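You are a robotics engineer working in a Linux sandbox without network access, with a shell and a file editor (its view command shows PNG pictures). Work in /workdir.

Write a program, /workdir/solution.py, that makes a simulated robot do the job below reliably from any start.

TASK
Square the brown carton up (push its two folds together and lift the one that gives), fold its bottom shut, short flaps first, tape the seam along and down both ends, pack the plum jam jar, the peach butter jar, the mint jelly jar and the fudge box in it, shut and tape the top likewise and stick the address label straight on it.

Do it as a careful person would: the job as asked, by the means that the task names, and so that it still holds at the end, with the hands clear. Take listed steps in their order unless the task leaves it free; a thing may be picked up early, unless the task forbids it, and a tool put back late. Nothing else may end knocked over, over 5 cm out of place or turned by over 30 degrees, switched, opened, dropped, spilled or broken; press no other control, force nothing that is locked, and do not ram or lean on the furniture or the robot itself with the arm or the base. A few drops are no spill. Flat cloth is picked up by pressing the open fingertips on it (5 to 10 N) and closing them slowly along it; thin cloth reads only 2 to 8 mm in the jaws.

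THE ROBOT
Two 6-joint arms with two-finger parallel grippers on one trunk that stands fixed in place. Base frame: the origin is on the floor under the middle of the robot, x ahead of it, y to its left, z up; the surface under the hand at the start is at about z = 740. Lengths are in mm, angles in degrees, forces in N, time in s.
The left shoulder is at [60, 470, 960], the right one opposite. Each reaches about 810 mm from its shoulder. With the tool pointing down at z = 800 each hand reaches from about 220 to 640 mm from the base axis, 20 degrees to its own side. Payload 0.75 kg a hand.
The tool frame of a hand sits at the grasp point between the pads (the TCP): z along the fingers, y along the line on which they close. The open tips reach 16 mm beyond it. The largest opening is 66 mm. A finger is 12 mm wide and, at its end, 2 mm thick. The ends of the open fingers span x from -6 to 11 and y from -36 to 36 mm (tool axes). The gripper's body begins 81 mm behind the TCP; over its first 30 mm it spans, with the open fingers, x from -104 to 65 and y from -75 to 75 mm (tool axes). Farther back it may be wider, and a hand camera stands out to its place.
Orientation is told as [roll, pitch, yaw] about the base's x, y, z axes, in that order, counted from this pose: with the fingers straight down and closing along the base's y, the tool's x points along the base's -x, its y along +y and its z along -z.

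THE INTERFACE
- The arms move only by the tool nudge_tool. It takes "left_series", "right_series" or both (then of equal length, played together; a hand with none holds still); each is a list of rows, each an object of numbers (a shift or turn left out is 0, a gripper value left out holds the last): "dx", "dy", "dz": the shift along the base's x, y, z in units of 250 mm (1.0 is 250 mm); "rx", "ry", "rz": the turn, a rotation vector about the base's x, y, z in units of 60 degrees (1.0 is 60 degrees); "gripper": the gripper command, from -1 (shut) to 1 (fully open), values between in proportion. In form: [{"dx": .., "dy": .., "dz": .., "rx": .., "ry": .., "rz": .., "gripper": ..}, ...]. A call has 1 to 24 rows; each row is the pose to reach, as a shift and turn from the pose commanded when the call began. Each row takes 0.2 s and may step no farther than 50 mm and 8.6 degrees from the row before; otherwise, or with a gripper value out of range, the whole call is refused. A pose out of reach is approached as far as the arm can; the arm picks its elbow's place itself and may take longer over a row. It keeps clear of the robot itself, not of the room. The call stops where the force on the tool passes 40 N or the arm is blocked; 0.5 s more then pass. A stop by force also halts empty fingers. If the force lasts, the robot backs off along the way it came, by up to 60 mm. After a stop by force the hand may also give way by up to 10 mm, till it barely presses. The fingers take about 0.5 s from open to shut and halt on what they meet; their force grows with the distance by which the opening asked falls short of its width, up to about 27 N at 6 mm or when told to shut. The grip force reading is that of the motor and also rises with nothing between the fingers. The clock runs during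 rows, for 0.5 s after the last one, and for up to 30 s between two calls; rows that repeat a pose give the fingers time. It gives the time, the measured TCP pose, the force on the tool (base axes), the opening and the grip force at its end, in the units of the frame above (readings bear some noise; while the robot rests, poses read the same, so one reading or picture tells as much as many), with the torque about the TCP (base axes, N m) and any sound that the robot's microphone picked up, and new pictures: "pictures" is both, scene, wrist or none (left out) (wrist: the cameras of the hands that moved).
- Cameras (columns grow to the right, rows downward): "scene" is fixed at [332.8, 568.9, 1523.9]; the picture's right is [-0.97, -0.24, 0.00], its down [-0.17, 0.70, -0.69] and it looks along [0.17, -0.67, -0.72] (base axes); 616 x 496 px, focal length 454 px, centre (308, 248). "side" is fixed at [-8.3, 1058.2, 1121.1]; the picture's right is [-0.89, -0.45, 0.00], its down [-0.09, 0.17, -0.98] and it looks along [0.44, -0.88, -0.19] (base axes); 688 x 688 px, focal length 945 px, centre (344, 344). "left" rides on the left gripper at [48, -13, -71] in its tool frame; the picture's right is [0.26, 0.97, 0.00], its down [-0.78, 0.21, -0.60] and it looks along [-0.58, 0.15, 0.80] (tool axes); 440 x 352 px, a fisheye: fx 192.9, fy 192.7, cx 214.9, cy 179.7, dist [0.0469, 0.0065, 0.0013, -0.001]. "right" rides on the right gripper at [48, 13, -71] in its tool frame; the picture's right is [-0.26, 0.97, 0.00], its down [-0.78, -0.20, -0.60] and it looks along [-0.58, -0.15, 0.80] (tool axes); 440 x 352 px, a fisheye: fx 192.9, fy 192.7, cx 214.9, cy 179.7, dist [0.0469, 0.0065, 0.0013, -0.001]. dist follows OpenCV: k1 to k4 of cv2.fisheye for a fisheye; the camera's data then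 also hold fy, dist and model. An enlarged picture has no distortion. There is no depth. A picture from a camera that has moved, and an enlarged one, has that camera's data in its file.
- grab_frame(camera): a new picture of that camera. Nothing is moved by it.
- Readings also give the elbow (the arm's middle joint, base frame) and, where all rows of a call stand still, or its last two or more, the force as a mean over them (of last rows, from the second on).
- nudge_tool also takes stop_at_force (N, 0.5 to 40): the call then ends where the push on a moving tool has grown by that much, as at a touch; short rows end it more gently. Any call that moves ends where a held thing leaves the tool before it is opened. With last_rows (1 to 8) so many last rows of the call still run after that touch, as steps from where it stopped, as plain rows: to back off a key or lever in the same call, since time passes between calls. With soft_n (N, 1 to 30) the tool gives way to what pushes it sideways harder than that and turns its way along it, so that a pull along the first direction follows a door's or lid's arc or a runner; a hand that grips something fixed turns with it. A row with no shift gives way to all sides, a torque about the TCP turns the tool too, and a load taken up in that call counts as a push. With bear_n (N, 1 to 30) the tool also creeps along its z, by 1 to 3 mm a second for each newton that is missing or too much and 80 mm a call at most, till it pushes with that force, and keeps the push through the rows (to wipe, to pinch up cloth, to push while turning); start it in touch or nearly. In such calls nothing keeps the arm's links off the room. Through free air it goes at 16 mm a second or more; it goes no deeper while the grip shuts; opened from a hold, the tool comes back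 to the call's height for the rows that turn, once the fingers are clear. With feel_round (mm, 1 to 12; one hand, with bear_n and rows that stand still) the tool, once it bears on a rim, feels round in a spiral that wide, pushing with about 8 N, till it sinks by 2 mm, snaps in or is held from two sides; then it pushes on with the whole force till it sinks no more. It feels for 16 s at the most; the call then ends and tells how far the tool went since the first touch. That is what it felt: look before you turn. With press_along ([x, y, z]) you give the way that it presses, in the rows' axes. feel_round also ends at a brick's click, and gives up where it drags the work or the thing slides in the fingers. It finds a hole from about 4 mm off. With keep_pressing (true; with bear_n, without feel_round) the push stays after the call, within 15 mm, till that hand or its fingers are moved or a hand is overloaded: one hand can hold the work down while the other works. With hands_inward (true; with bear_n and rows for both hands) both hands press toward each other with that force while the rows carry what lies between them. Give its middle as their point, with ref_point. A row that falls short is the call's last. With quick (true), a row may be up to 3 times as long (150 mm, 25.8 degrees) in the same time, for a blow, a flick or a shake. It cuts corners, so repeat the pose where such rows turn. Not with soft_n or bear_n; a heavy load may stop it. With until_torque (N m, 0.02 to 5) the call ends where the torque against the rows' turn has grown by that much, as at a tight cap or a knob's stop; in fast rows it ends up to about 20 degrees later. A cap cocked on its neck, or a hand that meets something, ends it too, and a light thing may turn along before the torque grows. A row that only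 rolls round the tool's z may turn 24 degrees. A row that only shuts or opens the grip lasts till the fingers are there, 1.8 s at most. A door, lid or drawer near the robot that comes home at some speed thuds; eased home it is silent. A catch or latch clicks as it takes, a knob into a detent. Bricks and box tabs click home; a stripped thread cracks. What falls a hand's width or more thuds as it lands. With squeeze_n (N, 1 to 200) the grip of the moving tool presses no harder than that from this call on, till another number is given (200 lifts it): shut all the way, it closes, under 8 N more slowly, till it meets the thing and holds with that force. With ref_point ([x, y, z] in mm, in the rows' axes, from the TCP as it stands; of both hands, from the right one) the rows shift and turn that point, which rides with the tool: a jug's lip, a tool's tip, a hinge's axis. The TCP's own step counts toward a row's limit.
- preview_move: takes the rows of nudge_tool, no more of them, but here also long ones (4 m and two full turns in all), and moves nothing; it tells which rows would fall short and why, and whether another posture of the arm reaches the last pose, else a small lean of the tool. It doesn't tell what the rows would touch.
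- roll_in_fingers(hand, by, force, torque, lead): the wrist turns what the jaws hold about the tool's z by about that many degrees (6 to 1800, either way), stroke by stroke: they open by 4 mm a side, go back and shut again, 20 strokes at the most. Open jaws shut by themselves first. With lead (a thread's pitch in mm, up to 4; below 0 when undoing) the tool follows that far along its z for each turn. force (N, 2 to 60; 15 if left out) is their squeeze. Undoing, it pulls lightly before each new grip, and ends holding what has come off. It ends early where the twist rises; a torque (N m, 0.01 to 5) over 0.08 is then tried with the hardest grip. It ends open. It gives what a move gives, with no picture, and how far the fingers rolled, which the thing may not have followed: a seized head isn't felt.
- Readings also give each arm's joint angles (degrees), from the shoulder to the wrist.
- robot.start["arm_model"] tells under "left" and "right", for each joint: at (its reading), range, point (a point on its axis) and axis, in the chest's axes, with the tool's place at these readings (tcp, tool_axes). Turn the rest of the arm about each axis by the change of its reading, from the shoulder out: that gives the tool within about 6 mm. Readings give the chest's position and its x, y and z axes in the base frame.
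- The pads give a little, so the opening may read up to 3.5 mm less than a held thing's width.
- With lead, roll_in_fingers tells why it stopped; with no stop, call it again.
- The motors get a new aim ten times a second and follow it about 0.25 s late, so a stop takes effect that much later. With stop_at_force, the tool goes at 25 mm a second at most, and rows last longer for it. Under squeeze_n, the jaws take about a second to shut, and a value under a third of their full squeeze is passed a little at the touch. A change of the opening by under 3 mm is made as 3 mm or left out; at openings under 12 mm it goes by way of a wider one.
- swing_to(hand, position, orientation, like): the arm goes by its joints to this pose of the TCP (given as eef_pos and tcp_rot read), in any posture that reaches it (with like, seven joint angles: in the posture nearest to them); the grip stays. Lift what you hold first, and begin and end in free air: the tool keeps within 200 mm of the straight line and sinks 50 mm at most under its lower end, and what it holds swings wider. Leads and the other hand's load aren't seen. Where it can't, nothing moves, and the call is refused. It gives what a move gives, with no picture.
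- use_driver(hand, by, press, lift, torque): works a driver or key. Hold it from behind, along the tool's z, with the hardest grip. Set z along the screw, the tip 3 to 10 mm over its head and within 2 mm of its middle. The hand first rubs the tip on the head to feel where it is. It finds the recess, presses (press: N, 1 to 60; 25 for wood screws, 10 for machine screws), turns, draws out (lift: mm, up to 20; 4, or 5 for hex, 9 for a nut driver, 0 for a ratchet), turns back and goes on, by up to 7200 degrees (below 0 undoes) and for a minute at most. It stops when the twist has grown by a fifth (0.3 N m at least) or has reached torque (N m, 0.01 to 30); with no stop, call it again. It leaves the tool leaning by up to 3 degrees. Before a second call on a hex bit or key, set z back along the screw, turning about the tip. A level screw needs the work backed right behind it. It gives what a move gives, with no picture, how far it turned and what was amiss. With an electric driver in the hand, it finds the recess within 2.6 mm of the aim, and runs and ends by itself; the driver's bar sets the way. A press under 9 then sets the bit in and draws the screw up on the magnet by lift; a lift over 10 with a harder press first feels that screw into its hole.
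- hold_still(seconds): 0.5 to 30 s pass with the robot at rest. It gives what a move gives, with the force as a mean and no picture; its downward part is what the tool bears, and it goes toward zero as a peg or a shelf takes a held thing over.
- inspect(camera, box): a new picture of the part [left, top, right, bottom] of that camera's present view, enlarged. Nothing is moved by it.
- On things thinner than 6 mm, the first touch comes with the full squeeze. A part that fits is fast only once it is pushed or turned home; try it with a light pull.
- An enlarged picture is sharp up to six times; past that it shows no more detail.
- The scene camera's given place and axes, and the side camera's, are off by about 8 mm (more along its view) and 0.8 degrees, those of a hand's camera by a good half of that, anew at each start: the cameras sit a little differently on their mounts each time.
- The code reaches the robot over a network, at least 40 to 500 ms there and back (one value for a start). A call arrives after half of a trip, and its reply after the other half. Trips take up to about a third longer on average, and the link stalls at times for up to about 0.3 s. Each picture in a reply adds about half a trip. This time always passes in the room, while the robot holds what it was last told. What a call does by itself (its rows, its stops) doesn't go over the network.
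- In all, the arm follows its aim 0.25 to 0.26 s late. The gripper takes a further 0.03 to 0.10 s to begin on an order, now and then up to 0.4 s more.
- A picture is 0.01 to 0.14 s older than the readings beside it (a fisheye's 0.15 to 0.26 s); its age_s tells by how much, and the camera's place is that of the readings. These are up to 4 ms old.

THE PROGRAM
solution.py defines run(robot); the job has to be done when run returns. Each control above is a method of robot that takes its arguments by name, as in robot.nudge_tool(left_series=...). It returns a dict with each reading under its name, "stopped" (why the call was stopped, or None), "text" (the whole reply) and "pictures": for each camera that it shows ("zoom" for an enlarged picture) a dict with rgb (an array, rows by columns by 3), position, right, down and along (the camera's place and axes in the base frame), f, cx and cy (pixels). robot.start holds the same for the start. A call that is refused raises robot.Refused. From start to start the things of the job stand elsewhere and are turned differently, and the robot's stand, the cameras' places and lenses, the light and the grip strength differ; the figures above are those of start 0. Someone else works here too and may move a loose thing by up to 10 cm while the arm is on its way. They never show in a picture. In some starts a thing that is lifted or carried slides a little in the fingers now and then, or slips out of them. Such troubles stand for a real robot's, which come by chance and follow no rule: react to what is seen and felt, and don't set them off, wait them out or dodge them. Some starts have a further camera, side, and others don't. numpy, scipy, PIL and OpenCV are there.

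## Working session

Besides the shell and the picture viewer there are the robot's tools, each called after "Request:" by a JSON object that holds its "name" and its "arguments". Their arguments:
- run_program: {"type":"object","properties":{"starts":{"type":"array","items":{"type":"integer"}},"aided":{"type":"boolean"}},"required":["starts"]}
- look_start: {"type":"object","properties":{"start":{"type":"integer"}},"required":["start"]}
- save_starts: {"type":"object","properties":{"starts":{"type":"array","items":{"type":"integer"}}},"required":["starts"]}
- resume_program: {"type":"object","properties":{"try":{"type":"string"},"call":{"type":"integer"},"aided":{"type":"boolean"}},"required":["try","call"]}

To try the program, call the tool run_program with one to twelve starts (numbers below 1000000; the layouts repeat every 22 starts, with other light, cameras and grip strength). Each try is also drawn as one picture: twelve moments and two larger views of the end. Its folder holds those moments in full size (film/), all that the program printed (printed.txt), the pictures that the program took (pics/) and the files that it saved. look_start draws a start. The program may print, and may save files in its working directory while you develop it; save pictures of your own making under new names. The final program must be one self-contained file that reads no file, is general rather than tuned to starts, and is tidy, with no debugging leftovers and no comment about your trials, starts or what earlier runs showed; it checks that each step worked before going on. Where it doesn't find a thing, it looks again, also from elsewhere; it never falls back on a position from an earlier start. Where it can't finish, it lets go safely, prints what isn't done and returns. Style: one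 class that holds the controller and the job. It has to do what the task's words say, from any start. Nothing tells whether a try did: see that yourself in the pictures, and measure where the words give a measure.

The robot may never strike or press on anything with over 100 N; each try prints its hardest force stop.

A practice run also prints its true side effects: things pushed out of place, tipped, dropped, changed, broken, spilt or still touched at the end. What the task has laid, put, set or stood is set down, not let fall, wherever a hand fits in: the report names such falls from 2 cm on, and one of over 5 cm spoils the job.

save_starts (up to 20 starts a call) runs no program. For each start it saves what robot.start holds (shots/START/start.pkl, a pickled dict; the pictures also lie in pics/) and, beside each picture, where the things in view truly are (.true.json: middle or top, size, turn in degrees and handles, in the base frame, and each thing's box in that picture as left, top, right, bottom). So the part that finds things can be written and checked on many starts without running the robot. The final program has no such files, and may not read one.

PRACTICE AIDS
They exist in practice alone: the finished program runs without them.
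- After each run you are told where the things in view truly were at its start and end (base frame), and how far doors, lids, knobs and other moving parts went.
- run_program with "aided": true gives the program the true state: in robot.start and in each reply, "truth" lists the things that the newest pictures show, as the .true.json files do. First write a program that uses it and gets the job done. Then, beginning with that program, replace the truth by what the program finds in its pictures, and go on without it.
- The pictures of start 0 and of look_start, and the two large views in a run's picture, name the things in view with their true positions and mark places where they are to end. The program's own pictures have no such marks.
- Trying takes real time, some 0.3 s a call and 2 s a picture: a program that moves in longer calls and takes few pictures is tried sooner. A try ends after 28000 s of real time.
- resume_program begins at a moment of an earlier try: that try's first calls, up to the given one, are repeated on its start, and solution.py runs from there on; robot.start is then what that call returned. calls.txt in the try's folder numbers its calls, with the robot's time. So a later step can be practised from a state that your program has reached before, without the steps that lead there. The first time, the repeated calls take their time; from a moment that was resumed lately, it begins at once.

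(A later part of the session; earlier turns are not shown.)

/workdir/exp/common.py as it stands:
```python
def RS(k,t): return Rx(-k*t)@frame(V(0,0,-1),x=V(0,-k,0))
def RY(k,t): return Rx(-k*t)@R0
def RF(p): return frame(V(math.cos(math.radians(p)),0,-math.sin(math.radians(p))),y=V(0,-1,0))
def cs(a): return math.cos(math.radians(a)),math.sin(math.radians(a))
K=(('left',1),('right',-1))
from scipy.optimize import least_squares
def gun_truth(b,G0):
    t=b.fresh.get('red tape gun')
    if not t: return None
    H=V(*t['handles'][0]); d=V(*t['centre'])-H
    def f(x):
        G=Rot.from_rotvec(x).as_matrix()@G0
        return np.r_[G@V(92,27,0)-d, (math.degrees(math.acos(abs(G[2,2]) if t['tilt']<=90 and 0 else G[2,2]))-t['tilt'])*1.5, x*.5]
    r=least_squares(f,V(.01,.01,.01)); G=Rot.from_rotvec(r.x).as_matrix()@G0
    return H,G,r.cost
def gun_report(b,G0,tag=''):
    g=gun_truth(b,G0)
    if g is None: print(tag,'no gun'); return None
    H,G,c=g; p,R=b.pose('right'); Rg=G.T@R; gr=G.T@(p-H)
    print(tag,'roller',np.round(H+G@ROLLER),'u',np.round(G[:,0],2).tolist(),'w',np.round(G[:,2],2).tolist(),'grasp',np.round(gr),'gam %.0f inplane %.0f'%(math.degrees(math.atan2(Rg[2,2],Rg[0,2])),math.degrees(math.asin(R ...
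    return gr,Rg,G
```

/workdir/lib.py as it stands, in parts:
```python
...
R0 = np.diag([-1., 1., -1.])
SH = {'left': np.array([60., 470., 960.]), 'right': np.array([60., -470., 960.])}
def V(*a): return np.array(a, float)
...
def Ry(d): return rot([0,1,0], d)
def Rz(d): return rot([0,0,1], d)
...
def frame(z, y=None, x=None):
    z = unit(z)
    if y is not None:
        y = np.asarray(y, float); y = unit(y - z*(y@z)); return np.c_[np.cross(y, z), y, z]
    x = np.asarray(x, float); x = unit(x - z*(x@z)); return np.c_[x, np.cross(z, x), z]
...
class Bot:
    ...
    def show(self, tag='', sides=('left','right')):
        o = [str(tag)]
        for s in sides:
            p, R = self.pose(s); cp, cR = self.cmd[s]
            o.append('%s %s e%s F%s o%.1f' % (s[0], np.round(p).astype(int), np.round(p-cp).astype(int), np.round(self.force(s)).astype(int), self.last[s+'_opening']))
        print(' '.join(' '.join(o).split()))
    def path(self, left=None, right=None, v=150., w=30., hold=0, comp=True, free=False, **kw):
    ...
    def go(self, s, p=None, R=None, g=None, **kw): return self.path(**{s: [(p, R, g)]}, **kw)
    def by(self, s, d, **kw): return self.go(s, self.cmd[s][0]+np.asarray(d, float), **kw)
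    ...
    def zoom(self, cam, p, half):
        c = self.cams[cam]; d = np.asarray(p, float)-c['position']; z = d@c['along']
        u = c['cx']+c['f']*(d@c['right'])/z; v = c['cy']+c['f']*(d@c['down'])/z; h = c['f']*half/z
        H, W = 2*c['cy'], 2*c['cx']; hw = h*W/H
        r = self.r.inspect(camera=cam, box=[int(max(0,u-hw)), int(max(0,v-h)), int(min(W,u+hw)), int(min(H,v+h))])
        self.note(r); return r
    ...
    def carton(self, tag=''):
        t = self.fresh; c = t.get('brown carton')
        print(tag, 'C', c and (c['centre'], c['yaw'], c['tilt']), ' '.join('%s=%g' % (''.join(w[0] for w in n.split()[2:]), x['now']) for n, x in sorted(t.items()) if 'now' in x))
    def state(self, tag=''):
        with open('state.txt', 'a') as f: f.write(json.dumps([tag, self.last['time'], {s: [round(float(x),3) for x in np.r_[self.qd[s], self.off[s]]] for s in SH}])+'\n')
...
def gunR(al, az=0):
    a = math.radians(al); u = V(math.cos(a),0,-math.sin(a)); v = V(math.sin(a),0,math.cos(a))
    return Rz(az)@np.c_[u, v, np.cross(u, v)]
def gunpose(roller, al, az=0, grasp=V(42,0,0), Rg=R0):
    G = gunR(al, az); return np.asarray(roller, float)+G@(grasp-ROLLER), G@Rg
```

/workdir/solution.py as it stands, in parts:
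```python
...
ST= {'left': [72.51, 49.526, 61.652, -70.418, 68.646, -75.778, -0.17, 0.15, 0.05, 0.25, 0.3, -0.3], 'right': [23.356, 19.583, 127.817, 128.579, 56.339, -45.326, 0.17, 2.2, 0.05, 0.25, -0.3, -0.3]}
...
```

Request:
{"name": "resume_program", "arguments": {"try": "025_start2", "call": 89, "aided": true}}

```text
start 2: the program ran to its end; ended at 133 s after 17 calls; force stops 0; side effects: parcel back bottom is still touched; parcel gun is still touched; parcel front bottom is still touched; picture: runs/026_start2/film.png
truly, at the start (base frame, mm): brown carton middle [465.0, 82.0, 742.0], turned -90.0 degrees; plum jam jar middle [665.0, 209.0, 773.0], turned -21.0 degrees; brown carton inside top [423.0, 82.0, 816.0], turned -90.0 degrees; peach butter jar middle [664.0, 446.0, 773.0], turned -117.0 degrees; mint jelly jar middle [583.0, -393.0, 773.0], turned -55.0 degrees; fudge box middle [712.0, -365.0, 760.0], turned 94.0 degrees; address label middle [415.0, 380.0, 815.0], turned -90.0 degrees; brown carton left bottom flap middle [384.0, 110.0, 748.0], turned to 0.0 degrees (shut 90.0, open 0.0); label feeder middle [441.0, 380.0, 777.0], turned -90.0 degrees; brown carton left wall middle [465.0, 110.0, 748.0], turned to 2.0 degrees (shut 90.0, open 0.0); brown carton front bottom flap middle [380.0, 82.0, 742.0], turned to 0.0 degrees (shut 90.0, open 0.0); brown carton left top flap middle [546.0, 110.0, 748.0], turned to 0.0 degrees (shut 90.0, open 0.0); brown carton front top flap middle [550.0, 82.0, 742.0], turned to 0.0 degrees (shut 90.0, open 0.0); brown carton back bottom flap middle [380.0, -62.0, 751.0], turned to 0.0 degrees (shut 90.0, open 0.0); brown carton back wall middle [465.0, -62.0, 751.0], turned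 to 178.0 degrees (shut 90.0, open 0.0); brown carton right bottom flap middle [384.0, -90.0, 744.0], turned to -0.0 degrees (shut 90.0, open 0.0)
truly, at the end (base frame, mm): brown carton middle [319.0, -33.0, 861.0], turned -88.0 degrees; plum jam jar middle [665.0, 209.0, 773.0], turned -21.0 degrees; brown carton inside top [393.0, -31.0, 904.0], turned -88.0 degrees; peach butter jar middle [664.0, 446.0, 773.0], turned -117.0 degrees; mint jelly jar middle [583.0, -393.0, 773.0], turned -55.0 degrees; fudge box middle [712.0, -365.0, 760.0], turned 94.0 degrees; address label middle [415.0, 380.0, 815.0], turned -90.0 degrees; brown carton back bottom flap middle [431.0, -34.0, 909.0], turned to 90.5 degrees (shut 90.0, open 0.0); brown carton front bottom flap middle [356.0, -32.0, 910.0], turned to 89.2 degrees (shut 90.0, open 0.0); brown carton right bottom flap middle [396.0, -98.0, 904.0], turned to 93.3 degrees (shut 90.0, open 0.0); brown carton left bottom flap middle [391.0, 32.0, 905.0], turned to 91.9 degrees (shut 90.0, open 0.0); brown carton back wall middle [468.0, -32.0, 861.0], turned to 91.4 degrees (shut 90.0, open 0.0); brown carton right wall middle [397.0, -135.0, 861.0], turned to 88.6 degrees (shut 90.0, open 0.0); brown carton left wall middle [390.0, 69.0, 861.0], turned to 88.6 degrees (shut 90.0, open 0.0); red tape gun middle [478.0, -268.0, 964.0], turned -12.0 degrees; brown carton back top flap middle [467.0, -32.0, 776.0], turned to 1.7 degrees (shut 90.0, open 0.0)
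truly, parts that move: brown carton left bottom flap turns from 90 (shut) to 0 (open) degrees: 0 at the start, 0 to 92 on the way, 91.9 at the end; brown carton left wall turns from 90 (shut) to 0 (open) degrees: 2 at the start, 2 to 88.6 on the way, 88.6 at the end; brown carton front bottom flap turns from 90 (shut) to 0 (open) degrees: 0 at the start, 0 to 89.2 on the way, 89.2 at the end; brown carton left top flap turns from 90 (shut) to 0 (open) degrees: 0 at the start, 0 to 0 on the way, 0 at the end; brown carton front top flap turns from 90 (shut) to 0 (open) degrees: 0 at the start, 0 to 0.9 on the way, 0.9 at the end; brown carton back bottom flap turns from 90 (shut) to 0 (open) degrees: 0 at the start, 0 to 90.5 on the way, 90.5 at the end; brown carton back wall turns from 90 (shut) to 0 (open) degrees: 178 at the start, 91.4 to 178 on the way, 91.4 at the end; brown carton right bottom flap turns from 90 (shut) to 0 (open) degrees: -0 at the start, -0 to 93.7 on the way, 93.3 at the end
press l [408 -44 918] e[ 3 -2 16] F[ 1 -1 11] o0.0 r [ 436 -166 934] e[0 0 2] F[ 2 2 -2] o13.6
lift l [408 -45 917] e[ 3 -3 15] F[ 1 -2 14] o0.0 r [ 468 -284 1053] e[ 1 -1 -6] F[-5 -2 -6] o21.7
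 C ([319.0, -33.0, 861.0], -88.0, 90) bbf=90.5 btf=1.8 bw=91.4 fbf=89.2 lbf=91.9 lw=88.6 rbf=93.3 rw=88.6
lift roller [ 554. -339.  822.] u [0.3, -0.1, -0.95] w [0.94, 0.2, 0.28] grasp [-23.  -3.  -6.] gam -17 inplane 8 c0.1
30 roller [ 574. -337.  863.] u [0.46, -0.07, -0.88] w [0.89, 0.09, 0.45] grasp [-21.  -5. -10.] gam 2 inplane 7 c0.1
60 roller [ 576. -333.  869.] u [0.45, -0.09, -0.89] w [0.88, 0.2, 0.42] grasp [-18. -11. -16.] gam 34 inplane 3 c0.2
45 roller [ 515. -347.  842.] u [0.19, -0.13, -0.97] w [0.96, 0.21, 0.16] grasp [-20.  -7. -15.] gam 35 inplane 3 c0.6
```

```bash
cd /workdir; ./pv 26 4 400
```

```text
(no output)
```

View /workdir/view/a.jpg

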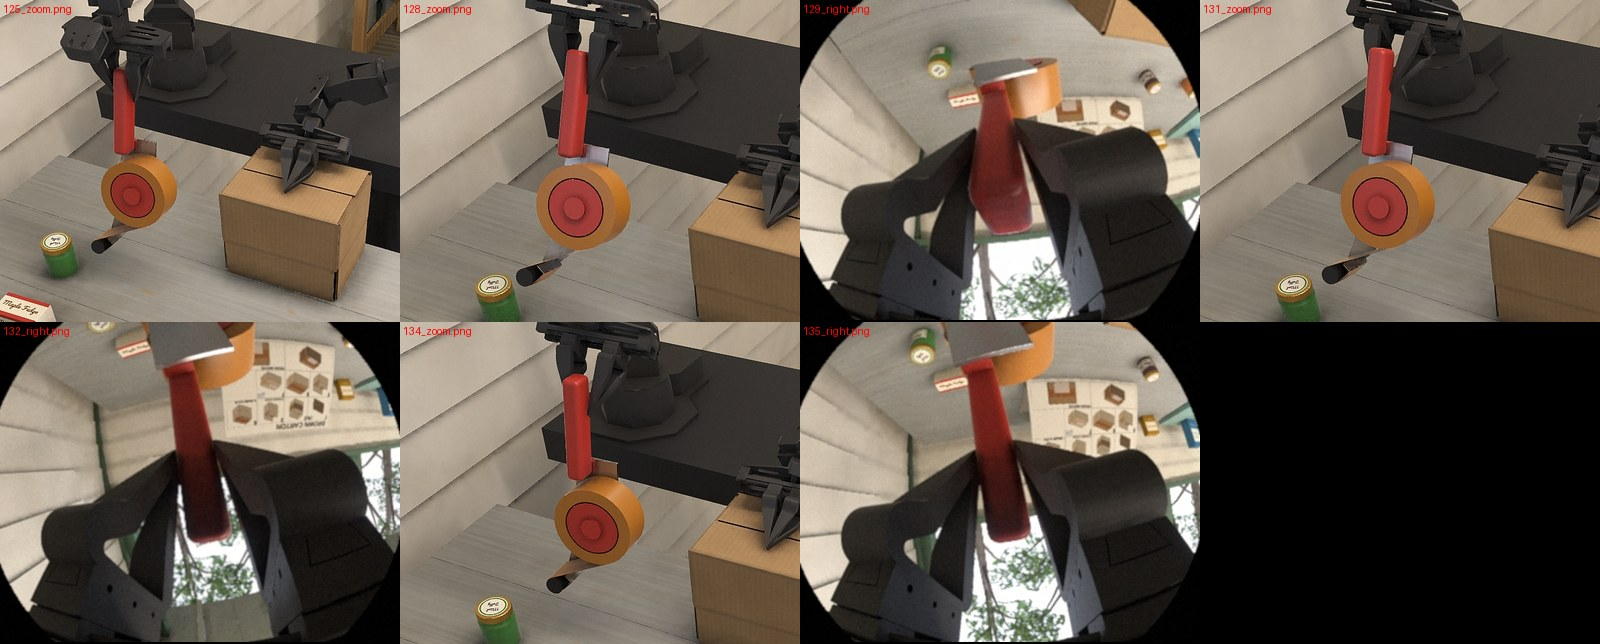

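```bash
cd /workdir; cat > exp/e12.py <<'E'
def run(robot):
    b=Bot(robot,ST)
    C=V(393,-33,911); AZ=92; Y=Rz(2)
    G=Rz(6); p=V(450,-290,1080)
    b.go('right',p,G@Ry(-75)@R0,w=20); b.go('right',p+V(-30,0,60),G@Ry(-50)@R0,w=20)
    b.zoom('scene',p-V(0,0,80),220); S=list(gun_report(b,G@Ry(85),'g'))
    def P(y,z,al): return gunpose(C+Y@V(0,y,z),al,AZ,S[0],S[1])
    def look(t,al,at=V(0,60,20),half=140,upd=True):
        b.show(t); b.zoom('scene',C+at,half); b.carton(); r=gun_report(b,gunR(al,AZ),t)
        if r and upd: S[:]=r
    b.go('right',*P(-100,110,60),w=20); look('a',60,V(0,-100,150),220)
    b.go('right',*P(60,100,60),w=20); b.go('right',*P(140,40,72),w=20); look('b',72,V(0,100,100),220)
    b.go('right',*P(135,-50,75),v=60); look('c',75,V(0,100,0),160)
    b.state('wall')
    for y in (115,105,95):
        b.go('right',*P(y,-50,75),v=40); look(y,75,V(0,100,-20),90,False)
    for z in (-25,0):
        b.go('right',*P(100,z,75),v=40); look(z,75,V(0,100,-20),90,False)
    b.path(right=[P(100,10,73),P(85,5,70),P(60,0,65)],v=40); look('top',65,V(0,80,0),100,False)
    b.state('top')
E
./mk exp/e12.py 2 26 hang
```

```text
resume /workdir/runs/026_start2 104
```

Request:
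{"name": "resume_program", "arguments": {"try": "026_start2", "call": 104, "aided": true}}

```text
start 2: the program ran to its end; ended at 156 s after 22 calls; force stops 0; side effects: parcel back bottom is still touched; parcel gun is still touched; parcel front bottom is still touched; picture: runs/027_start2/film.png
truly, at the start (base frame, mm): brown carton middle [465.0, 82.0, 742.0], turned -90.0 degrees; plum jam jar middle [665.0, 209.0, 773.0], turned -21.0 degrees; brown carton inside top [423.0, 82.0, 816.0], turned -90.0 degrees; peach butter jar middle [664.0, 446.0, 773.0], turned -117.0 degrees; mint jelly jar middle [583.0, -393.0, 773.0], turned -55.0 degrees; fudge box middle [712.0, -365.0, 760.0], turned 94.0 degrees; address label middle [415.0, 380.0, 815.0], turned -90.0 degrees; brown carton left bottom flap middle [384.0, 110.0, 748.0], turned to 0.0 degrees (shut 90.0, open 0.0); label feeder middle [441.0, 380.0, 777.0], turned -90.0 degrees; brown carton left wall middle [465.0, 110.0, 748.0], turned to 2.0 degrees (shut 90.0, open 0.0); brown carton front bottom flap middle [380.0, 82.0, 742.0], turned to 0.0 degrees (shut 90.0, open 0.0); brown carton left top flap middle [546.0, 110.0, 748.0], turned to 0.0 degrees (shut 90.0, open 0.0); brown carton front top flap middle [550.0, 82.0, 742.0], turned to 0.0 degrees (shut 90.0, open 0.0); brown carton back bottom flap middle [380.0, -62.0, 751.0], turned to 0.0 degrees (shut 90.0, open 0.0); brown carton back wall middle [465.0, -62.0, 751.0], turned to 178.0 degrees (shut 90.0, open 0.0); brown carton right bottom flap middle [384.0, -90.0, 744.0], turned to -0.0 degrees (shut 90.0, open 0.0)
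truly, at the end (base frame, mm): brown carton middle [319.0, -34.0, 861.0], turned -88.0 degrees; plum jam jar middle [665.0, 209.0, 773.0], turned -21.0 degrees; brown carton inside top [393.0, -31.0, 904.0], turned -88.0 degrees; peach butter jar middle [664.0, 446.0, 773.0], turned -117.0 degrees; mint jelly jar middle [583.0, -393.0, 773.0], turned -55.0 degrees; fudge box middle [712.0, -365.0, 760.0], turned 94.0 degrees; address label middle [415.0, 380.0, 815.0], turned -90.0 degrees; brown carton back bottom flap middle [431.0, -34.0, 909.0], turned to 90.5 degrees (shut 90.0, open 0.0); brown carton front bottom flap middle [356.0, -32.0, 910.0], turned to 89.2 degrees (shut 90.0, open 0.0); brown carton right bottom flap middle [396.0, -98.0, 904.0], turned to 93.3 degrees (shut 90.0, open 0.0); brown carton left bottom flap middle [390.0, 32.0, 905.0], turned to 91.9 degrees (shut 90.0, open 0.0); brown carton back wall middle [468.0, -32.0, 861.0], turned to 91.4 degrees (shut 90.0, open 0.0); brown carton right wall middle [396.0, -135.0, 861.0], turned to 88.6 degrees (shut 90.0, open 0.0); brown carton left wall middle [390.0, 69.0, 861.0], turned to 88.6 degrees (shut 90.0, open 0.0); red tape gun middle [386.0, 38.0, 1060.0], turned 93.0 degrees; brown carton back top flap middle [467.0, -32.0, 776.0], turned to 1.5 degrees (shut 90.0, open 0.0)
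truly, parts that move: brown carton left bottom flap turns from 90 (shut) to 0 (open) degrees: 0 at the start, 0 to 91.9 on the way, 91.9 at the end; brown carton left wall turns from 90 (shut) to 0 (open) degrees: 2 at the start, 2 to 88.6 on the way, 88.6 at the end; brown carton front bottom flap turns from 90 (shut) to 0 (open) degrees: 0 at the start, 0 to 89.2 on the way, 89.2 at the end; brown carton left top flap turns from 90 (shut) to 0 (open) degrees: 0 at the start, 0 to 0 on the way, 0 at the end; brown carton front top flap turns from 90 (shut) to 0 (open) degrees: 0 at the start, 0 to 0 on the way, 0 at the end; brown carton back bottom flap turns from 90 (shut) to 0 (open) degrees: 0 at the start, 0 to 90.5 on the way, 90.5 at the end; brown carton back wall turns from 90 (shut) to 0 (open) degrees: 178 at the start, 91.4 to 178 on the way, 91.4 at the end; brown carton right bottom flap turns from 90 (shut) to 0 (open) degrees: -0 at the start, -0 to 93.3 on the way, 93.3 at the end
 374 58 1183] e[ -1 3 -11] F[-2 -8 -9] o21.7
 C ([319.0, -33.0, 861.0], -88.0, 90) bbf=90.5 btf=1.6 bw=91.4 fbf=89.2 lbf=91.9 lw=88.6 rbf=93.3 rw=88.6
b roller [381. 104. 941.] u [-0.03, 0.29, -0.96] w [1.0, 0.03, -0.02] grasp [-18.  -9. -13.] gam 58 inplane 3 c0.1
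c l [408 -45 917] e[ 3 -3 16] F[ 0 0 13] o0.0 r [ 375 66 1086] e[ -2 4 -19] F[ 1 2 -4] o21.7
 C ([319.0, -33.0, 861.0], -88.0, 90) bbf=90.5 btf=1.6 bw=91.4 fbf=89.2 lbf=91.9 lw=88.6 rbf=93.3 rw=88.6
c roller [381. 101. 841.] u [-0.03, 0.23, -0.97] w [1.0, 0.05, -0.02] grasp [-18. -12. -12.] gam 58 inplane 2 c0.1
115 l [408 -45 917] e[ 3 -3 16] F[ 0 0 13] o0.0 r [ 378 43 1087] e[ 0 3 -17] F[ 2 8 -3] o21.7
 C ([319.0, -33.0, 861.0], -88.0, 90) bbf=90.5 btf=1.6 bw=91.4 fbf=89.2 lbf=91.9 lw=88.6 rbf=93.3 rw=88.6
115 roller [384.  76. 842.] u [-0.02, 0.22, -0.98] w [1.0, 0.03, -0.02] grasp [-18. -13. -12.] gam 58 inplane 3 c0.4
105 l [408 -45 917] e[ 3 -3 16] F[ 0 0 13] o0.0 r [ 378 33 1088] e[ 0 3 -16] F[ 2 8 -2] o21.7
 C ([319.0, -33.0, 861.0], -88.0, 90) bbf=90.5 btf=1.6 bw=91.4 fbf=89.2 lbf=91.9 lw=88.6 rbf=93.3 rw=88.6
105 roller [384.  66. 842.] u [-0.02, 0.22, -0.98] w [1.0, 0.03, -0.02] grasp [-19. -13. -12.] gam 58 inplane 3 c0.4
95 l [408 -45 917] e[ 3 -3 16] F[ 1 -1 12] o0.0 r [ 377 25 1089] e[ -2 5 -15] F[ 2 10 -3] o21.7
 C ([319.0, -33.0, 861.0], -88.0, 90) bbf=90.5 btf=1.6 bw=91.4 fbf=89.2 lbf=91.9 lw=88.6 rbf=93.3 rw=88.6
95 roller [383.  63. 844.] u [-0.03, 0.24, -0.97] w [1.0, 0.05, -0.02] grasp [-19. -13. -12.] gam 58 inplane 2 c0.3
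-25 l [408 -45 917] e[ 3 -3 16] F[ 0 0 13] o0.0 r [ 377 27 1119] e[ -2 2 -10] F[-3 -7 -6] o21.7
 C ([319.0, -33.0, 861.0], -88.0, 90) bbf=90.5 btf=1.6 bw=91.4 fbf=89.2 lbf=91.9 lw=88.6 rbf=93.3 rw=88.6
-25 roller [383.  63. 874.] u [-0.02, 0.24, -0.97] w [1.0, 0.03, -0.02] grasp [-18. -12. -12.] gam 58 inplane 3 c0.0
0 l [408 -45 917] e[ 3 -3 16] F[ 0 0 14] o0.0 r [ 377 27 1144] e[ -2 2 -11] F[-2 -7 -7] o21.7
 C ([319.0, -33.0, 861.0], -88.0, 90) bbf=90.5 btf=1.6 bw=91.4 fbf=89.2 lbf=91.9 lw=88.6 rbf=93.3 rw=88.6
0 roller [384.  62. 898.] u [-0.02, 0.23, -0.97] w [1.0, 0.03, -0.02] grasp [-19. -11. -13.] gam 58 inplane 3 c0.9
  ! ['heard: rip']
top l [408 -45 917] e[ 3 -3 16] F[ 0 1 13] o0.0 r [ 378 -52 1140] e[-4 5 -4] F[1 7 0] o22.0
 C ([319.0, -34.0, 861.0], -88.0, 90) bbf=90.5 btf=1.5 bw=91.4 fbf=89.2 lbf=91.9 lw=88.6 rbf=93.3 rw=88.6
top roller [385.  50. 911.] u [-0.03, 0.49, -0.87] w [1.0, 0.06, -0.0] grasp [-21. -12. -14.] gam 58 inplane -1 c0.1
```

```bash
cd /workdir; ./pv 27 3 520 3 11; head -8 runs/027*/printed.txt | cut -c1-200
```

```text
g roller [ 407. -359.  899.] u [-0.13, -0.18, -0.97] w [0.98, 0.11, -0.16] grasp [-16.  -7. -17.] gam 59 inplane 4 c0.5
a l [408 -45 917] e[ 3 -3 16] F[ 1 -1 13] o0.0 r [ 382 -233 1244] e[-1 -2 -2] F[ 0 0 -6] o21.7
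 C ([319.0, -33.0, 861.0], -88.0, 90) bbf=90.5 btf=1.6 bw=91.4 fbf=89.2 lbf=91.9 lw=88.6 rbf=93.3 rw=88.6
a roller [ 394. -132. 1016.] u [-0.02, 0.49, -0.87] w [1.0, 0.08, 0.02] grasp [-20.  -9. -15.] gam 59 inplane 2 c0.5
b l [408 -45 917] e[ 3 -3 16] F[ 1 0 13] o0.0 r [ 374 58 1183] e[ -1 3 -11] F[-2 -8 -9] o21.7
 C ([319.0, -33.0, 861.0], -88.0, 90) bbf=90.5 btf=1.6 bw=91.4 fbf=89.2 lbf=91.9 lw=88.6 rbf=93.3 rw=88.6
b roller [381. 104. 941.] u [-0.03, 0.29, -0.96] w [1.0, 0.03, -0.02] grasp [-18.  -9. -13.] gam 58 inplane 3 c0.1
c l [408 -45 917] e[ 3 -3 16] F[ 0 0 13] o0.0 r [ 375 66 1086] e[ -2 4 -19] F[ 1 2 -4] o21.7
```

View /workdir/view/a.jpg

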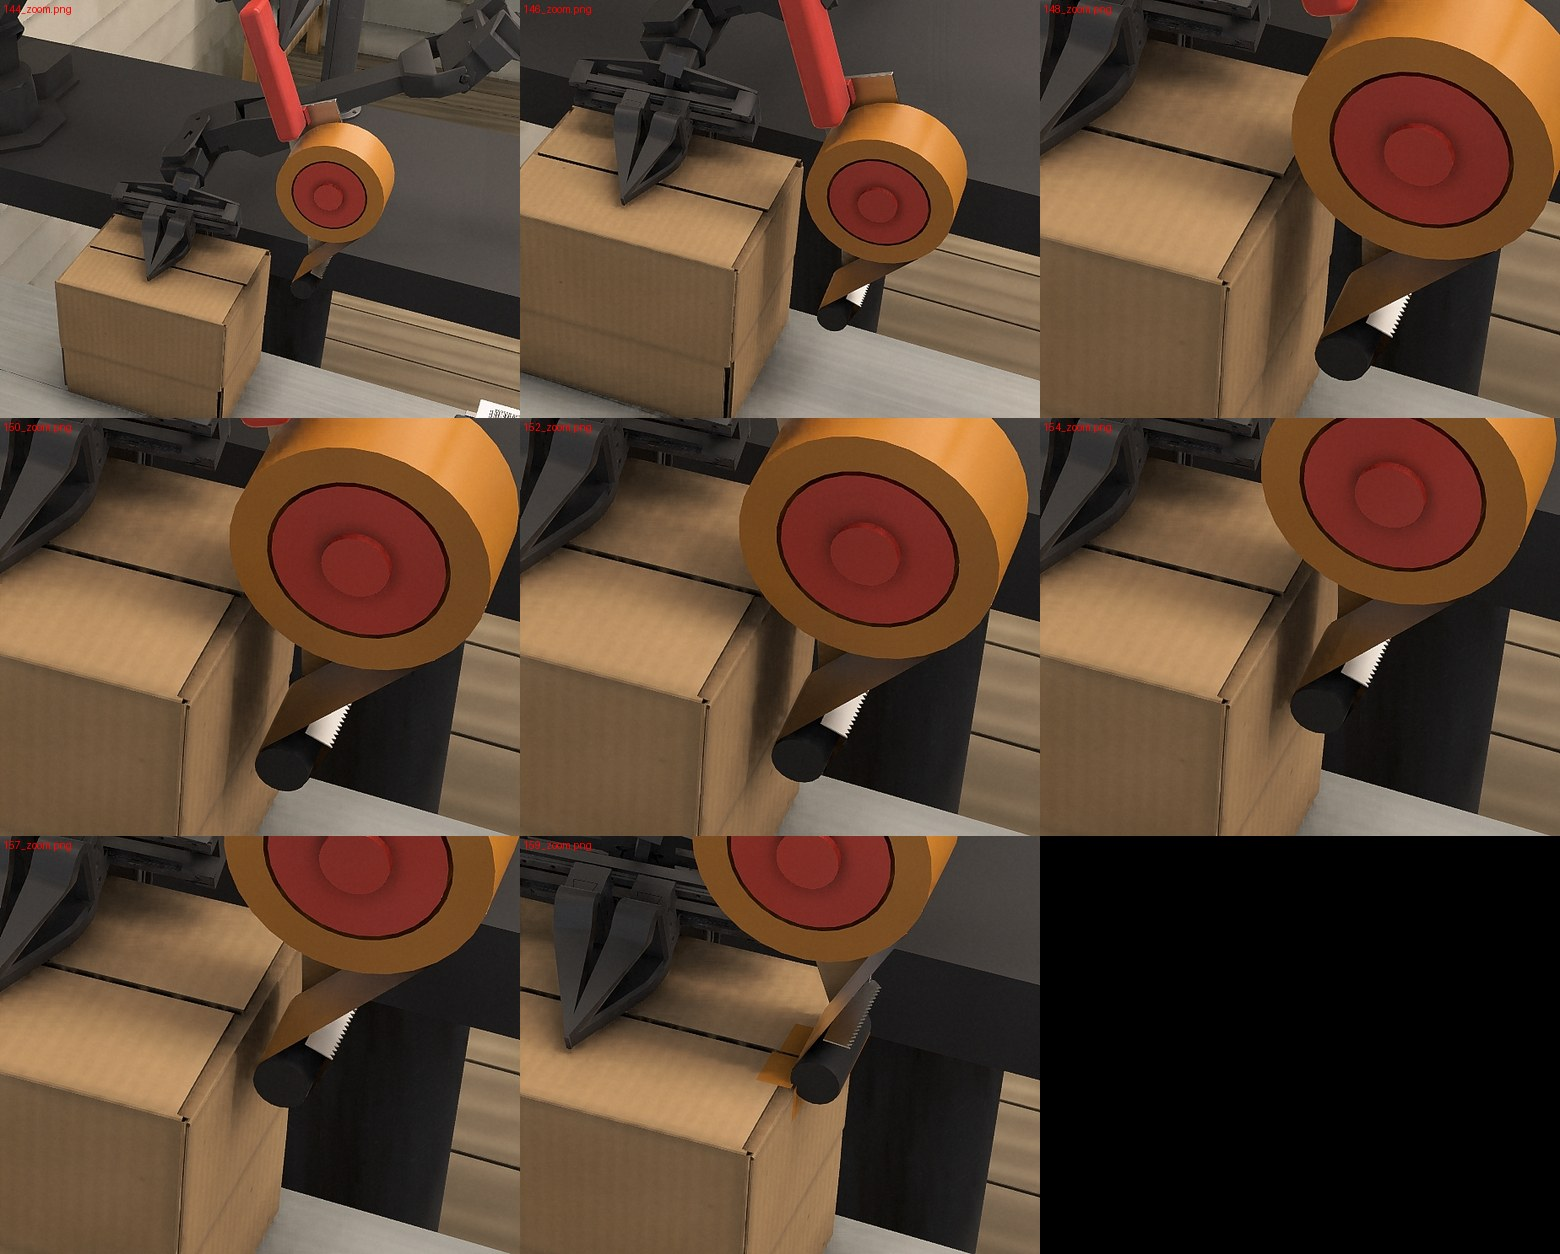

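```bash
cd /workdir; sed -i 's/G@V(92,27,0)-d/G@V(94.3,17.2,0)-d/' exp/common.py
cat > exp/e12.py <<'E'
def run(robot):
    b=Bot(robot,ST)
    C=V(393,-33,911); AZ=92; Y=Rz(2)
    G=Rz(6); p=V(450,-290,1080)
    b.go('right',p,G@Ry(-75)@R0,w=20); b.go('right',p+V(-30,0,60),G@Ry(-50)@R0,w=20)
    b.zoom('scene',p-V(0,0,80),220); S=list(gun_report(b,G@Ry(85),'g'))
    def P(y,z,al): return gunpose(C+Y@V(0,y,z),al,AZ,S[0],S[1])
    def look(t,al,at=V(0,60,20),half=140,upd=True):
        b.show(t); b.zoom('scene',C+at,half); b.carton(); r=gun_report(b,gunR(al,AZ),t)
        if r and upd: S[:]=r
    b.go('right',*P(-100,110,60),w=20); 
    b.go('right',*P(60,100,60),w=20); b.go('right',*P(140,40,78),w=20)
    b.go('right',*P(130,-40,82),v=60); look('c',82,V(0,100,0),160)
    for y in (115,108):
        b.go('right',*P(y,-40,82),v=40); look(y,82,V(0,100,-20),90,False)
    b.go('right',*P(108,-10,82),v=40); look(-20,82,V(0,100,-20),90,False)
    b.path(right=[P(108,10,78),P(95,8,72),P(70,5,65),P(45,5,65)],v=40); look('top',65,V(0,60,0),100,False)
    b.state('top')
    b.by('left',(-20,0,40),v=40); look('off',65,V(0,0,0),140,False)
    b.by('left',(-60,120,40)); 
    b.path(right=[P(0,5,60),P(-80,5,50)],v=40); look('top2',50,V(0,0,0),160,False)
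    b.state('top2')
E
./mk exp/e12.py 2 26 hang
```

```text
resume /workdir/runs/026_start2 104
```

Request:
{"name": "resume_program", "arguments": {"try": "026_start2", "call": 104, "aided": true}}

```text
start 2: the program crashed; ended at 142 s after 5 calls; force stops 0; side effects: parcel back bottom is still touched; parcel gun is still touched; parcel front bottom is still touched; picture: runs/028_start2/film.png
truly, at the start (base frame, mm): brown carton middle [465.0, 82.0, 742.0], turned -90.0 degrees; plum jam jar middle [665.0, 209.0, 773.0], turned -21.0 degrees; brown carton inside top [423.0, 82.0, 816.0], turned -90.0 degrees; peach butter jar middle [664.0, 446.0, 773.0], turned -117.0 degrees; mint jelly jar middle [583.0, -393.0, 773.0], turned -55.0 degrees; fudge box middle [712.0, -365.0, 760.0], turned 94.0 degrees; address label middle [415.0, 380.0, 815.0], turned -90.0 degrees; brown carton left bottom flap middle [384.0, 110.0, 748.0], turned to 0.0 degrees (shut 90.0, open 0.0); label feeder middle [441.0, 380.0, 777.0], turned -90.0 degrees; brown carton left wall middle [465.0, 110.0, 748.0], turned to 2.0 degrees (shut 90.0, open 0.0); brown carton front bottom flap middle [380.0, 82.0, 742.0], turned to 0.0 degrees (shut 90.0, open 0.0); brown carton left top flap middle [546.0, 110.0, 748.0], turned to 0.0 degrees (shut 90.0, open 0.0); brown carton front top flap middle [550.0, 82.0, 742.0], turned to 0.0 degrees (shut 90.0, open 0.0); brown carton back bottom flap middle [380.0, -62.0, 751.0], turned to 0.0 degrees (shut 90.0, open 0.0); brown carton back wall middle [465.0, -62.0, 751.0], turned to 178.0 degrees (shut 90.0, open 0.0); brown carton right bottom flap middle [384.0, -90.0, 744.0], turned to -0.0 degrees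 (shut 90.0, open 0.0)
truly, at the end (base frame, mm): brown carton middle [319.0, -33.0, 861.0], turned -88.0 degrees; plum jam jar middle [665.0, 209.0, 773.0], turned -21.0 degrees; brown carton inside top [393.0, -31.0, 904.0], turned -88.0 degrees; peach butter jar middle [664.0, 446.0, 773.0], turned -117.0 degrees; mint jelly jar middle [583.0, -393.0, 773.0], turned -55.0 degrees; fudge box middle [712.0, -365.0, 760.0], turned 94.0 degrees; address label middle [415.0, 380.0, 815.0], turned -90.0 degrees; brown carton back bottom flap middle [431.0, -34.0, 909.0], turned to 90.5 degrees (shut 90.0, open 0.0); brown carton front bottom flap middle [356.0, -32.0, 910.0], turned to 89.3 degrees (shut 90.0, open 0.0); brown carton right bottom flap middle [396.0, -98.0, 904.0], turned to 93.3 degrees (shut 90.0, open 0.0); brown carton left bottom flap middle [391.0, 32.0, 904.0], turned to 91.9 degrees (shut 90.0, open 0.0); brown carton back wall middle [468.0, -32.0, 861.0], turned to 91.4 degrees (shut 90.0, open 0.0); brown carton right wall middle [396.0, -135.0, 861.0], turned to 88.6 degrees (shut 90.0, open 0.0); brown carton left wall middle [390.0, 69.0, 861.0], turned to 88.6 degrees (shut 90.0, open 0.0); red tape gun middle [390.0, -23.0, 1143.0], turned 97.0 degrees; brown carton back top flap middle [467.0, -32.0, 776.0], turned to 1.6 degrees (shut 90.0, open 0.0)
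truly, parts that move: brown carton left bottom flap turns from 90 (shut) to 0 (open) degrees: 0 at the start, 0 to 91.9 on the way, 91.9 at the end; brown carton left wall turns from 90 (shut) to 0 (open) degrees: 2 at the start, 2 to 88.6 on the way, 88.6 at the end; brown carton front bottom flap turns from 90 (shut) to 0 (open) degrees: 0 at the start, 0 to 89.3 on the way, 89.3 at the end; brown carton left top flap turns from 90 (shut) to 0 (open) degrees: 0 at the start, 0 to 0 on the way, 0 at the end; brown carton front top flap turns from 90 (shut) to 0 (open) degrees: 0 at the start, 0 to 2.7 on the way, 2.7 at the end; brown carton back bottom flap turns from 90 (shut) to 0 (open) degrees: 0 at the start, 0 to 90.5 on the way, 90.5 at the end; brown carton back wall turns from 90 (shut) to 0 (open) degrees: 178 at the start, 91.4 to 178 on the way, 91.4 at the end; brown carton right bottom flap turns from 90 (shut) to 0 (open) degrees: -0 at the start, -0 to 93.3 on the way, 93.3 at the end
g roller [ 414. -333.  891.] u [-0.1, -0.06, -0.99] w [0.99, 0.1, -0.1] grasp [-17.  -6. -17.] gam 56 inplane 2 c0.2
Traceback (most recent call last):
  File "solution.py", line 187, in run
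    b.go('right',*P(60,100,60),w=20); b.go('right',*P(140,40,78),w=20)
                                      ~~~~^^^^^^^^^^^^^^^^^^^^^^^^^^^^
  File "solution.py", line 116, in go
    def go(self, s, p=None, R=None, g=None, **kw): return self.path(**{s: [(p, R, g)]}, **kw)
                                                          ~~~~~~~~~^^^^^^^^^^^^^^^^^^^^^^^^^^
  File "solution.py", line 83, in path
    q = self.near(s, *mix(cur[s], tg[s], i/n), st[s][0]); dq = q-st[s][0]
  File "solution.py", line 58, in near
    if not sol: raise RuntimeError('unreachable %s %s %s' % (s, p, R[:,2]))
                ^^^^^^^^^^^^^^^^^^^^^^^^^^^^^^^^^^^^^^^^^^^^^^^^^^^^^^^^^^^
RuntimeError: unreachable right [ 373.2   58.  1204. ] [ 0.8  0.2 -0.5]
```

```bash
cd /workdir; cat > /tmp/t.py <<'E'
exec(open('lib.py').read()); exec(open('exp/common.py').read())
C=V(393,-33,911); AZ=92; Y=Rz(2)
c,n=cs(56); Rg=frame(V(c,0.03,n),y=V(0,1,0))
for y,z,al in ((60,60,60),(140,25,68),(135,-40,75),(130,-40,80),(130,-40,82),(108,-40,82),(108,-10,80),(108,10,76),(95,8,72)):
    p,R=gunpose(C+Y@V(0,y,z),al,AZ,V(-17,-6,-17),Rg); print(y,z,al,p,np.linalg.norm(p-R[:,2]*199.7-SH['right']).round())
E
python3 /tmp/t.py
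```

```text
60 60 60 [ 377.3  -71.  1197.7] 494.0
140 25 68 [ 373.4   41.5 1174. ] 576.0
135 -40 75 [ 372.5   65.9 1115.2] 580.0
130 -40 80 [ 372.    82.4 1117.3] 604.0
130 -40 82 [ 371.7   91.  1117.7] 615.0
108 -40 82 [ 372.4   69.  1117.7] 596.0
108 -10 80 [ 372.7   60.4 1147.3] 599.0
108 10 76 [ 373.3   43.2 1165.7] 588.0
95 8 72 [ 374.4   13.2 1161. ] 554.0
```

```bash
cd /workdir; python3 - <<'E'
s=open('exp/e12.py').read()
s=s.replace("b.go('right',*P(60,100,60),w=20); b.go('right',*P(140,40,78),w=20)","b.go('right',*P(60,80,60),w=20); b.go('right',*P(135,35,66),w=20)")
s=s.replace("b.go('right',*P(130,-40,82),v=60); look('c',82,V(0,100,0),160)","b.go('right',*P(135,-35,74),v=60); look('c',74,V(0,100,0),160)")
s=s.replace("P(y,-40,82)","P(y,-35,79)").replace("P(108,-10,82)","P(108,-10,78)").replace("P(108,10,78)","P(108,10,75)")
open('exp/e12.py','w').write(s)
E
./mk exp/e12.py 2 26 hang
```

```text
resume /workdir/runs/026_start2 104
```

Request:
{"name": "resume_program", "arguments": {"try": "026_start2", "call": 104, "aided": true}}

```text
start 2: the program ran to its end; ended at 162 s after 21 calls; force stops 0; side effects: parcel gun is still touched; picture: runs/029_start2/film.png
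truly, at the start (base frame, mm): brown carton middle [465.0, 82.0, 742.0], turned -90.0 degrees; plum jam jar middle [665.0, 209.0, 773.0], turned -21.0 degrees; brown carton inside top [423.0, 82.0, 816.0], turned -90.0 degrees; peach butter jar middle [664.0, 446.0, 773.0], turned -117.0 degrees; mint jelly jar middle [583.0, -393.0, 773.0], turned -55.0 degrees; fudge box middle [712.0, -365.0, 760.0], turned 94.0 degrees; address label middle [415.0, 380.0, 815.0], turned -90.0 degrees; brown carton left bottom flap middle [384.0, 110.0, 748.0], turned to 0.0 degrees (shut 90.0, open 0.0); label feeder middle [441.0, 380.0, 777.0], turned -90.0 degrees; brown carton left wall middle [465.0, 110.0, 748.0], turned to 2.0 degrees (shut 90.0, open 0.0); brown carton front bottom flap middle [380.0, 82.0, 742.0], turned to 0.0 degrees (shut 90.0, open 0.0); brown carton left top flap middle [546.0, 110.0, 748.0], turned to 0.0 degrees (shut 90.0, open 0.0); brown carton front top flap middle [550.0, 82.0, 742.0], turned to 0.0 degrees (shut 90.0, open 0.0); brown carton back bottom flap middle [380.0, -62.0, 751.0], turned to 0.0 degrees (shut 90.0, open 0.0); brown carton back wall middle [465.0, -62.0, 751.0], turned to 178.0 degrees (shut 90.0, open 0.0); brown carton right bottom flap middle [384.0, -90.0, 744.0], turned to -0.0 degrees (shut 90.0, open 0.0)
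truly, at the end (base frame, mm): brown carton middle [320.0, -35.0, 861.0], turned -89.0 degrees; plum jam jar middle [665.0, 209.0, 773.0], turned -21.0 degrees; brown carton inside top [394.0, -34.0, 904.0], turned -89.0 degrees; peach butter jar middle [664.0, 446.0, 773.0], turned -117.0 degrees; mint jelly jar middle [583.0, -393.0, 773.0], turned -55.0 degrees; fudge box middle [712.0, -365.0, 760.0], turned 94.0 degrees; address label middle [415.0, 380.0, 815.0], turned -90.0 degrees; brown carton left bottom flap middle [393.0, 29.0, 904.0], turned to 92.3 degrees (shut 90.0, open 0.0); brown carton left wall middle [393.0, 66.0, 861.0], turned to 88.5 degrees (shut 90.0, open 0.0); brown carton front bottom flap middle [357.0, -35.0, 909.0], turned to 90.4 degrees (shut 90.0, open 0.0); red tape gun middle [392.0, -143.0, 1057.0], turned 92.0 degrees; brown carton back bottom flap middle [441.0, -37.0, 934.0], turned to 48.9 degrees (shut 90.0, open 0.0); brown carton right bottom flap middle [396.0, -101.0, 904.0], turned to 93.1 degrees (shut 90.0, open 0.0); brown carton left top flap middle [393.0, 66.0, 780.0], turned to 0.0 degrees (shut 90.0, open 0.0); brown carton back wall middle [469.0, -37.0, 861.0], turned to 91.5 degrees (shut 90.0, open 0.0); brown carton front top flap middle [321.0, -35.0, 776.0], turned to 1.4 degrees (shut 90.0, open 0.0)
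truly, parts that move: brown carton left bottom flap turns from 90 (shut) to 0 (open) degrees: 0 at the start, 0 to 92.3 on the way, 92.3 at the end; brown carton left wall turns from 90 (shut) to 0 (open) degrees: 2 at the start, 2 to 88.9 on the way, 88.5 at the end; brown carton front bottom flap turns from 90 (shut) to 0 (open) degrees: 0 at the start, 0 to 90.4 on the way, 90.4 at the end; brown carton left top flap turns from 90 (shut) to 0 (open) degrees: 0 at the start, 0 to 0 on the way, 0 at the end; brown carton front top flap turns from 90 (shut) to 0 (open) degrees: 0 at the start, 0 to 2.8 on the way, 1.4 at the end; brown carton back bottom flap turns from 90 (shut) to 0 (open) degrees: 0 at the start, 0 to 90.5 on the way, 48.9 at the end; brown carton back wall turns from 90 (shut) to 0 (open) degrees: 178 at the start, 91.1 to 178 on the way, 91.5 at the end; brown carton right bottom flap turns from 90 (shut) to 0 (open) degrees: -0 at the start, -0 to 93.3 on the way, 93.1 at the end
g roller [ 414. -333.  891.] u [-0.1, -0.06, -0.99] w [0.99, 0.1, -0.1] grasp [-17.  -6. -17.] gam 55 inplane 2 c0.2
c l [408 -45 917] e[ 3 -3 16] F[ 0 3 12] o0.0 r [ 372 64 1109] e[ -2 2 -11] F[-2 -8 -8] o22.0
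 C ([319.0, -33.0, 861.0], -88.0, 90) bbf=90.5 btf=1.6 bw=91.4 fbf=89.2 lbf=91.9 lw=88.6 rbf=93.3 rw=88.6
c roller [380. 102. 864.] u [-0.03, 0.25, -0.97] w [0.99, 0.12, -0.0] grasp [-19.  -9. -13.] gam 56 inplane -2 c0.0
115 l [408 -45 917] e[ 3 -3 16] F[-1 3 12] o0.0 r [ 375 63 1112] e[ -1 3 -11] F[-2 -9 -8] o22.0
 C ([319.0, -33.0, 861.0], -88.0, 90) bbf=90.5 btf=1.6 bw=91.4 fbf=89.2 ftf=2.8 lbf=91.9 lw=88.6 rbf=93.3
115 roller [383.  79. 864.] u [-0.02, 0.17, -0.98] w [1.0, 0.01, -0.02] grasp [-19.  -8. -12.] gam 56 inplane -0 c0.4
108 l [408 -45 917] e[ 2 -3 16] F[ 0 2 12] o0.0 r [ 375 59 1104] e[ -2 6 -19] F[ 4 12 -1] o21.7
 C ([319.0, -33.0, 861.0], -88.0, 90) bbf=90.5 btf=1.6 bw=91.4 fbf=89.1 ftf=2.8 lbf=91.9 lw=88.6 rbf=93.3
108 roller [383.  81. 858.] u [-0.02, 0.2, -0.98] w [1.0, 0.01, -0.02] grasp [-17.  -7. -13.] gam 55 inplane -2 c0.6
-20 l [408 -45 917] e[ 2 -3 16] F[ 0 2 12] o0.0 r [ 375 53 1137] e[ -2 4 -11] F[-2 -7 -8] o21.7
 C ([319.0, -33.0, 861.0], -88.0, 90) bbf=90.5 btf=1.6 bw=91.4 fbf=89.1 ftf=2.8 lbf=91.9 lw=88.6 rbf=93.3
-20 roller [383.  81. 890.] u [-0.02, 0.23, -0.97] w [1.0, 0.01, -0.02] grasp [-19.  -6. -13.] gam 55 inplane -2 c0.4
  ! ['heard: rip']
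top l [407 -46 917] e[ 2 -4 16] F[ 0 1 12] o0.0 r [ 380 -68 1153] e[-1 1 2] F[2 6 3] o22.8
 C ([318.0, -35.0, 861.0], -88.0, 90) bbf=90.5 btf=1.3 bw=91.1 fbf=89.8 ftf=2.6 lbf=91.9 lw=88.9 rbf=93.3
top roller [379.  52. 929.] u [-0.06, 0.56, -0.83] w [1.0, 0.02, -0.05] grasp [-24.  -9. -13.] gam 58 inplane -5 c0.0
off l [384 -42 934] e[-1 0 -8] F[ 3 -7 -3] o0.0 r [ 380 -69 1153] e[-1 0 2] F[2 5 1] o22.8
 C ([318.0, -35.0, 861.0], -88.0, 90) bbf=90.4 bw=91.1 fbf=89.8 ftf=2.6 lbf=91.9 lw=88.9 rbf=93.3 rw=88.9
off roller [379.  51. 929.] u [-0.06, 0.56, -0.83] w [1.0, 0.02, -0.05] grasp [-24.  -8. -13.] gam 58 inplane -5 c0.0
  ! ['heard: rip']
top2 l [323 78 981] e[-2 0 -1] F[ 1 -5 -2] o0.0 r [ 386 -253 1127] e[-2 -1 5] F[3 4 0] o22.8
 C ([320.0, -35.0, 861.0], -89.0, 90) bbf=48.9 bw=91.5 fbf=90.4 ftf=1.4 lbf=92.3 ltf=0 lw=88.5 rbf=93.1
top2 roller [386. -81. 926.] u [-0.03, 0.73, -0.69] w [1.0, -0.01, -0.05] grasp [-35.  -7.  -9.] gam 57 inplane -2 c0.1
```

```bash
cd /workdir; ./pv 29 3 520 3 8
```

```text
(no output)
```

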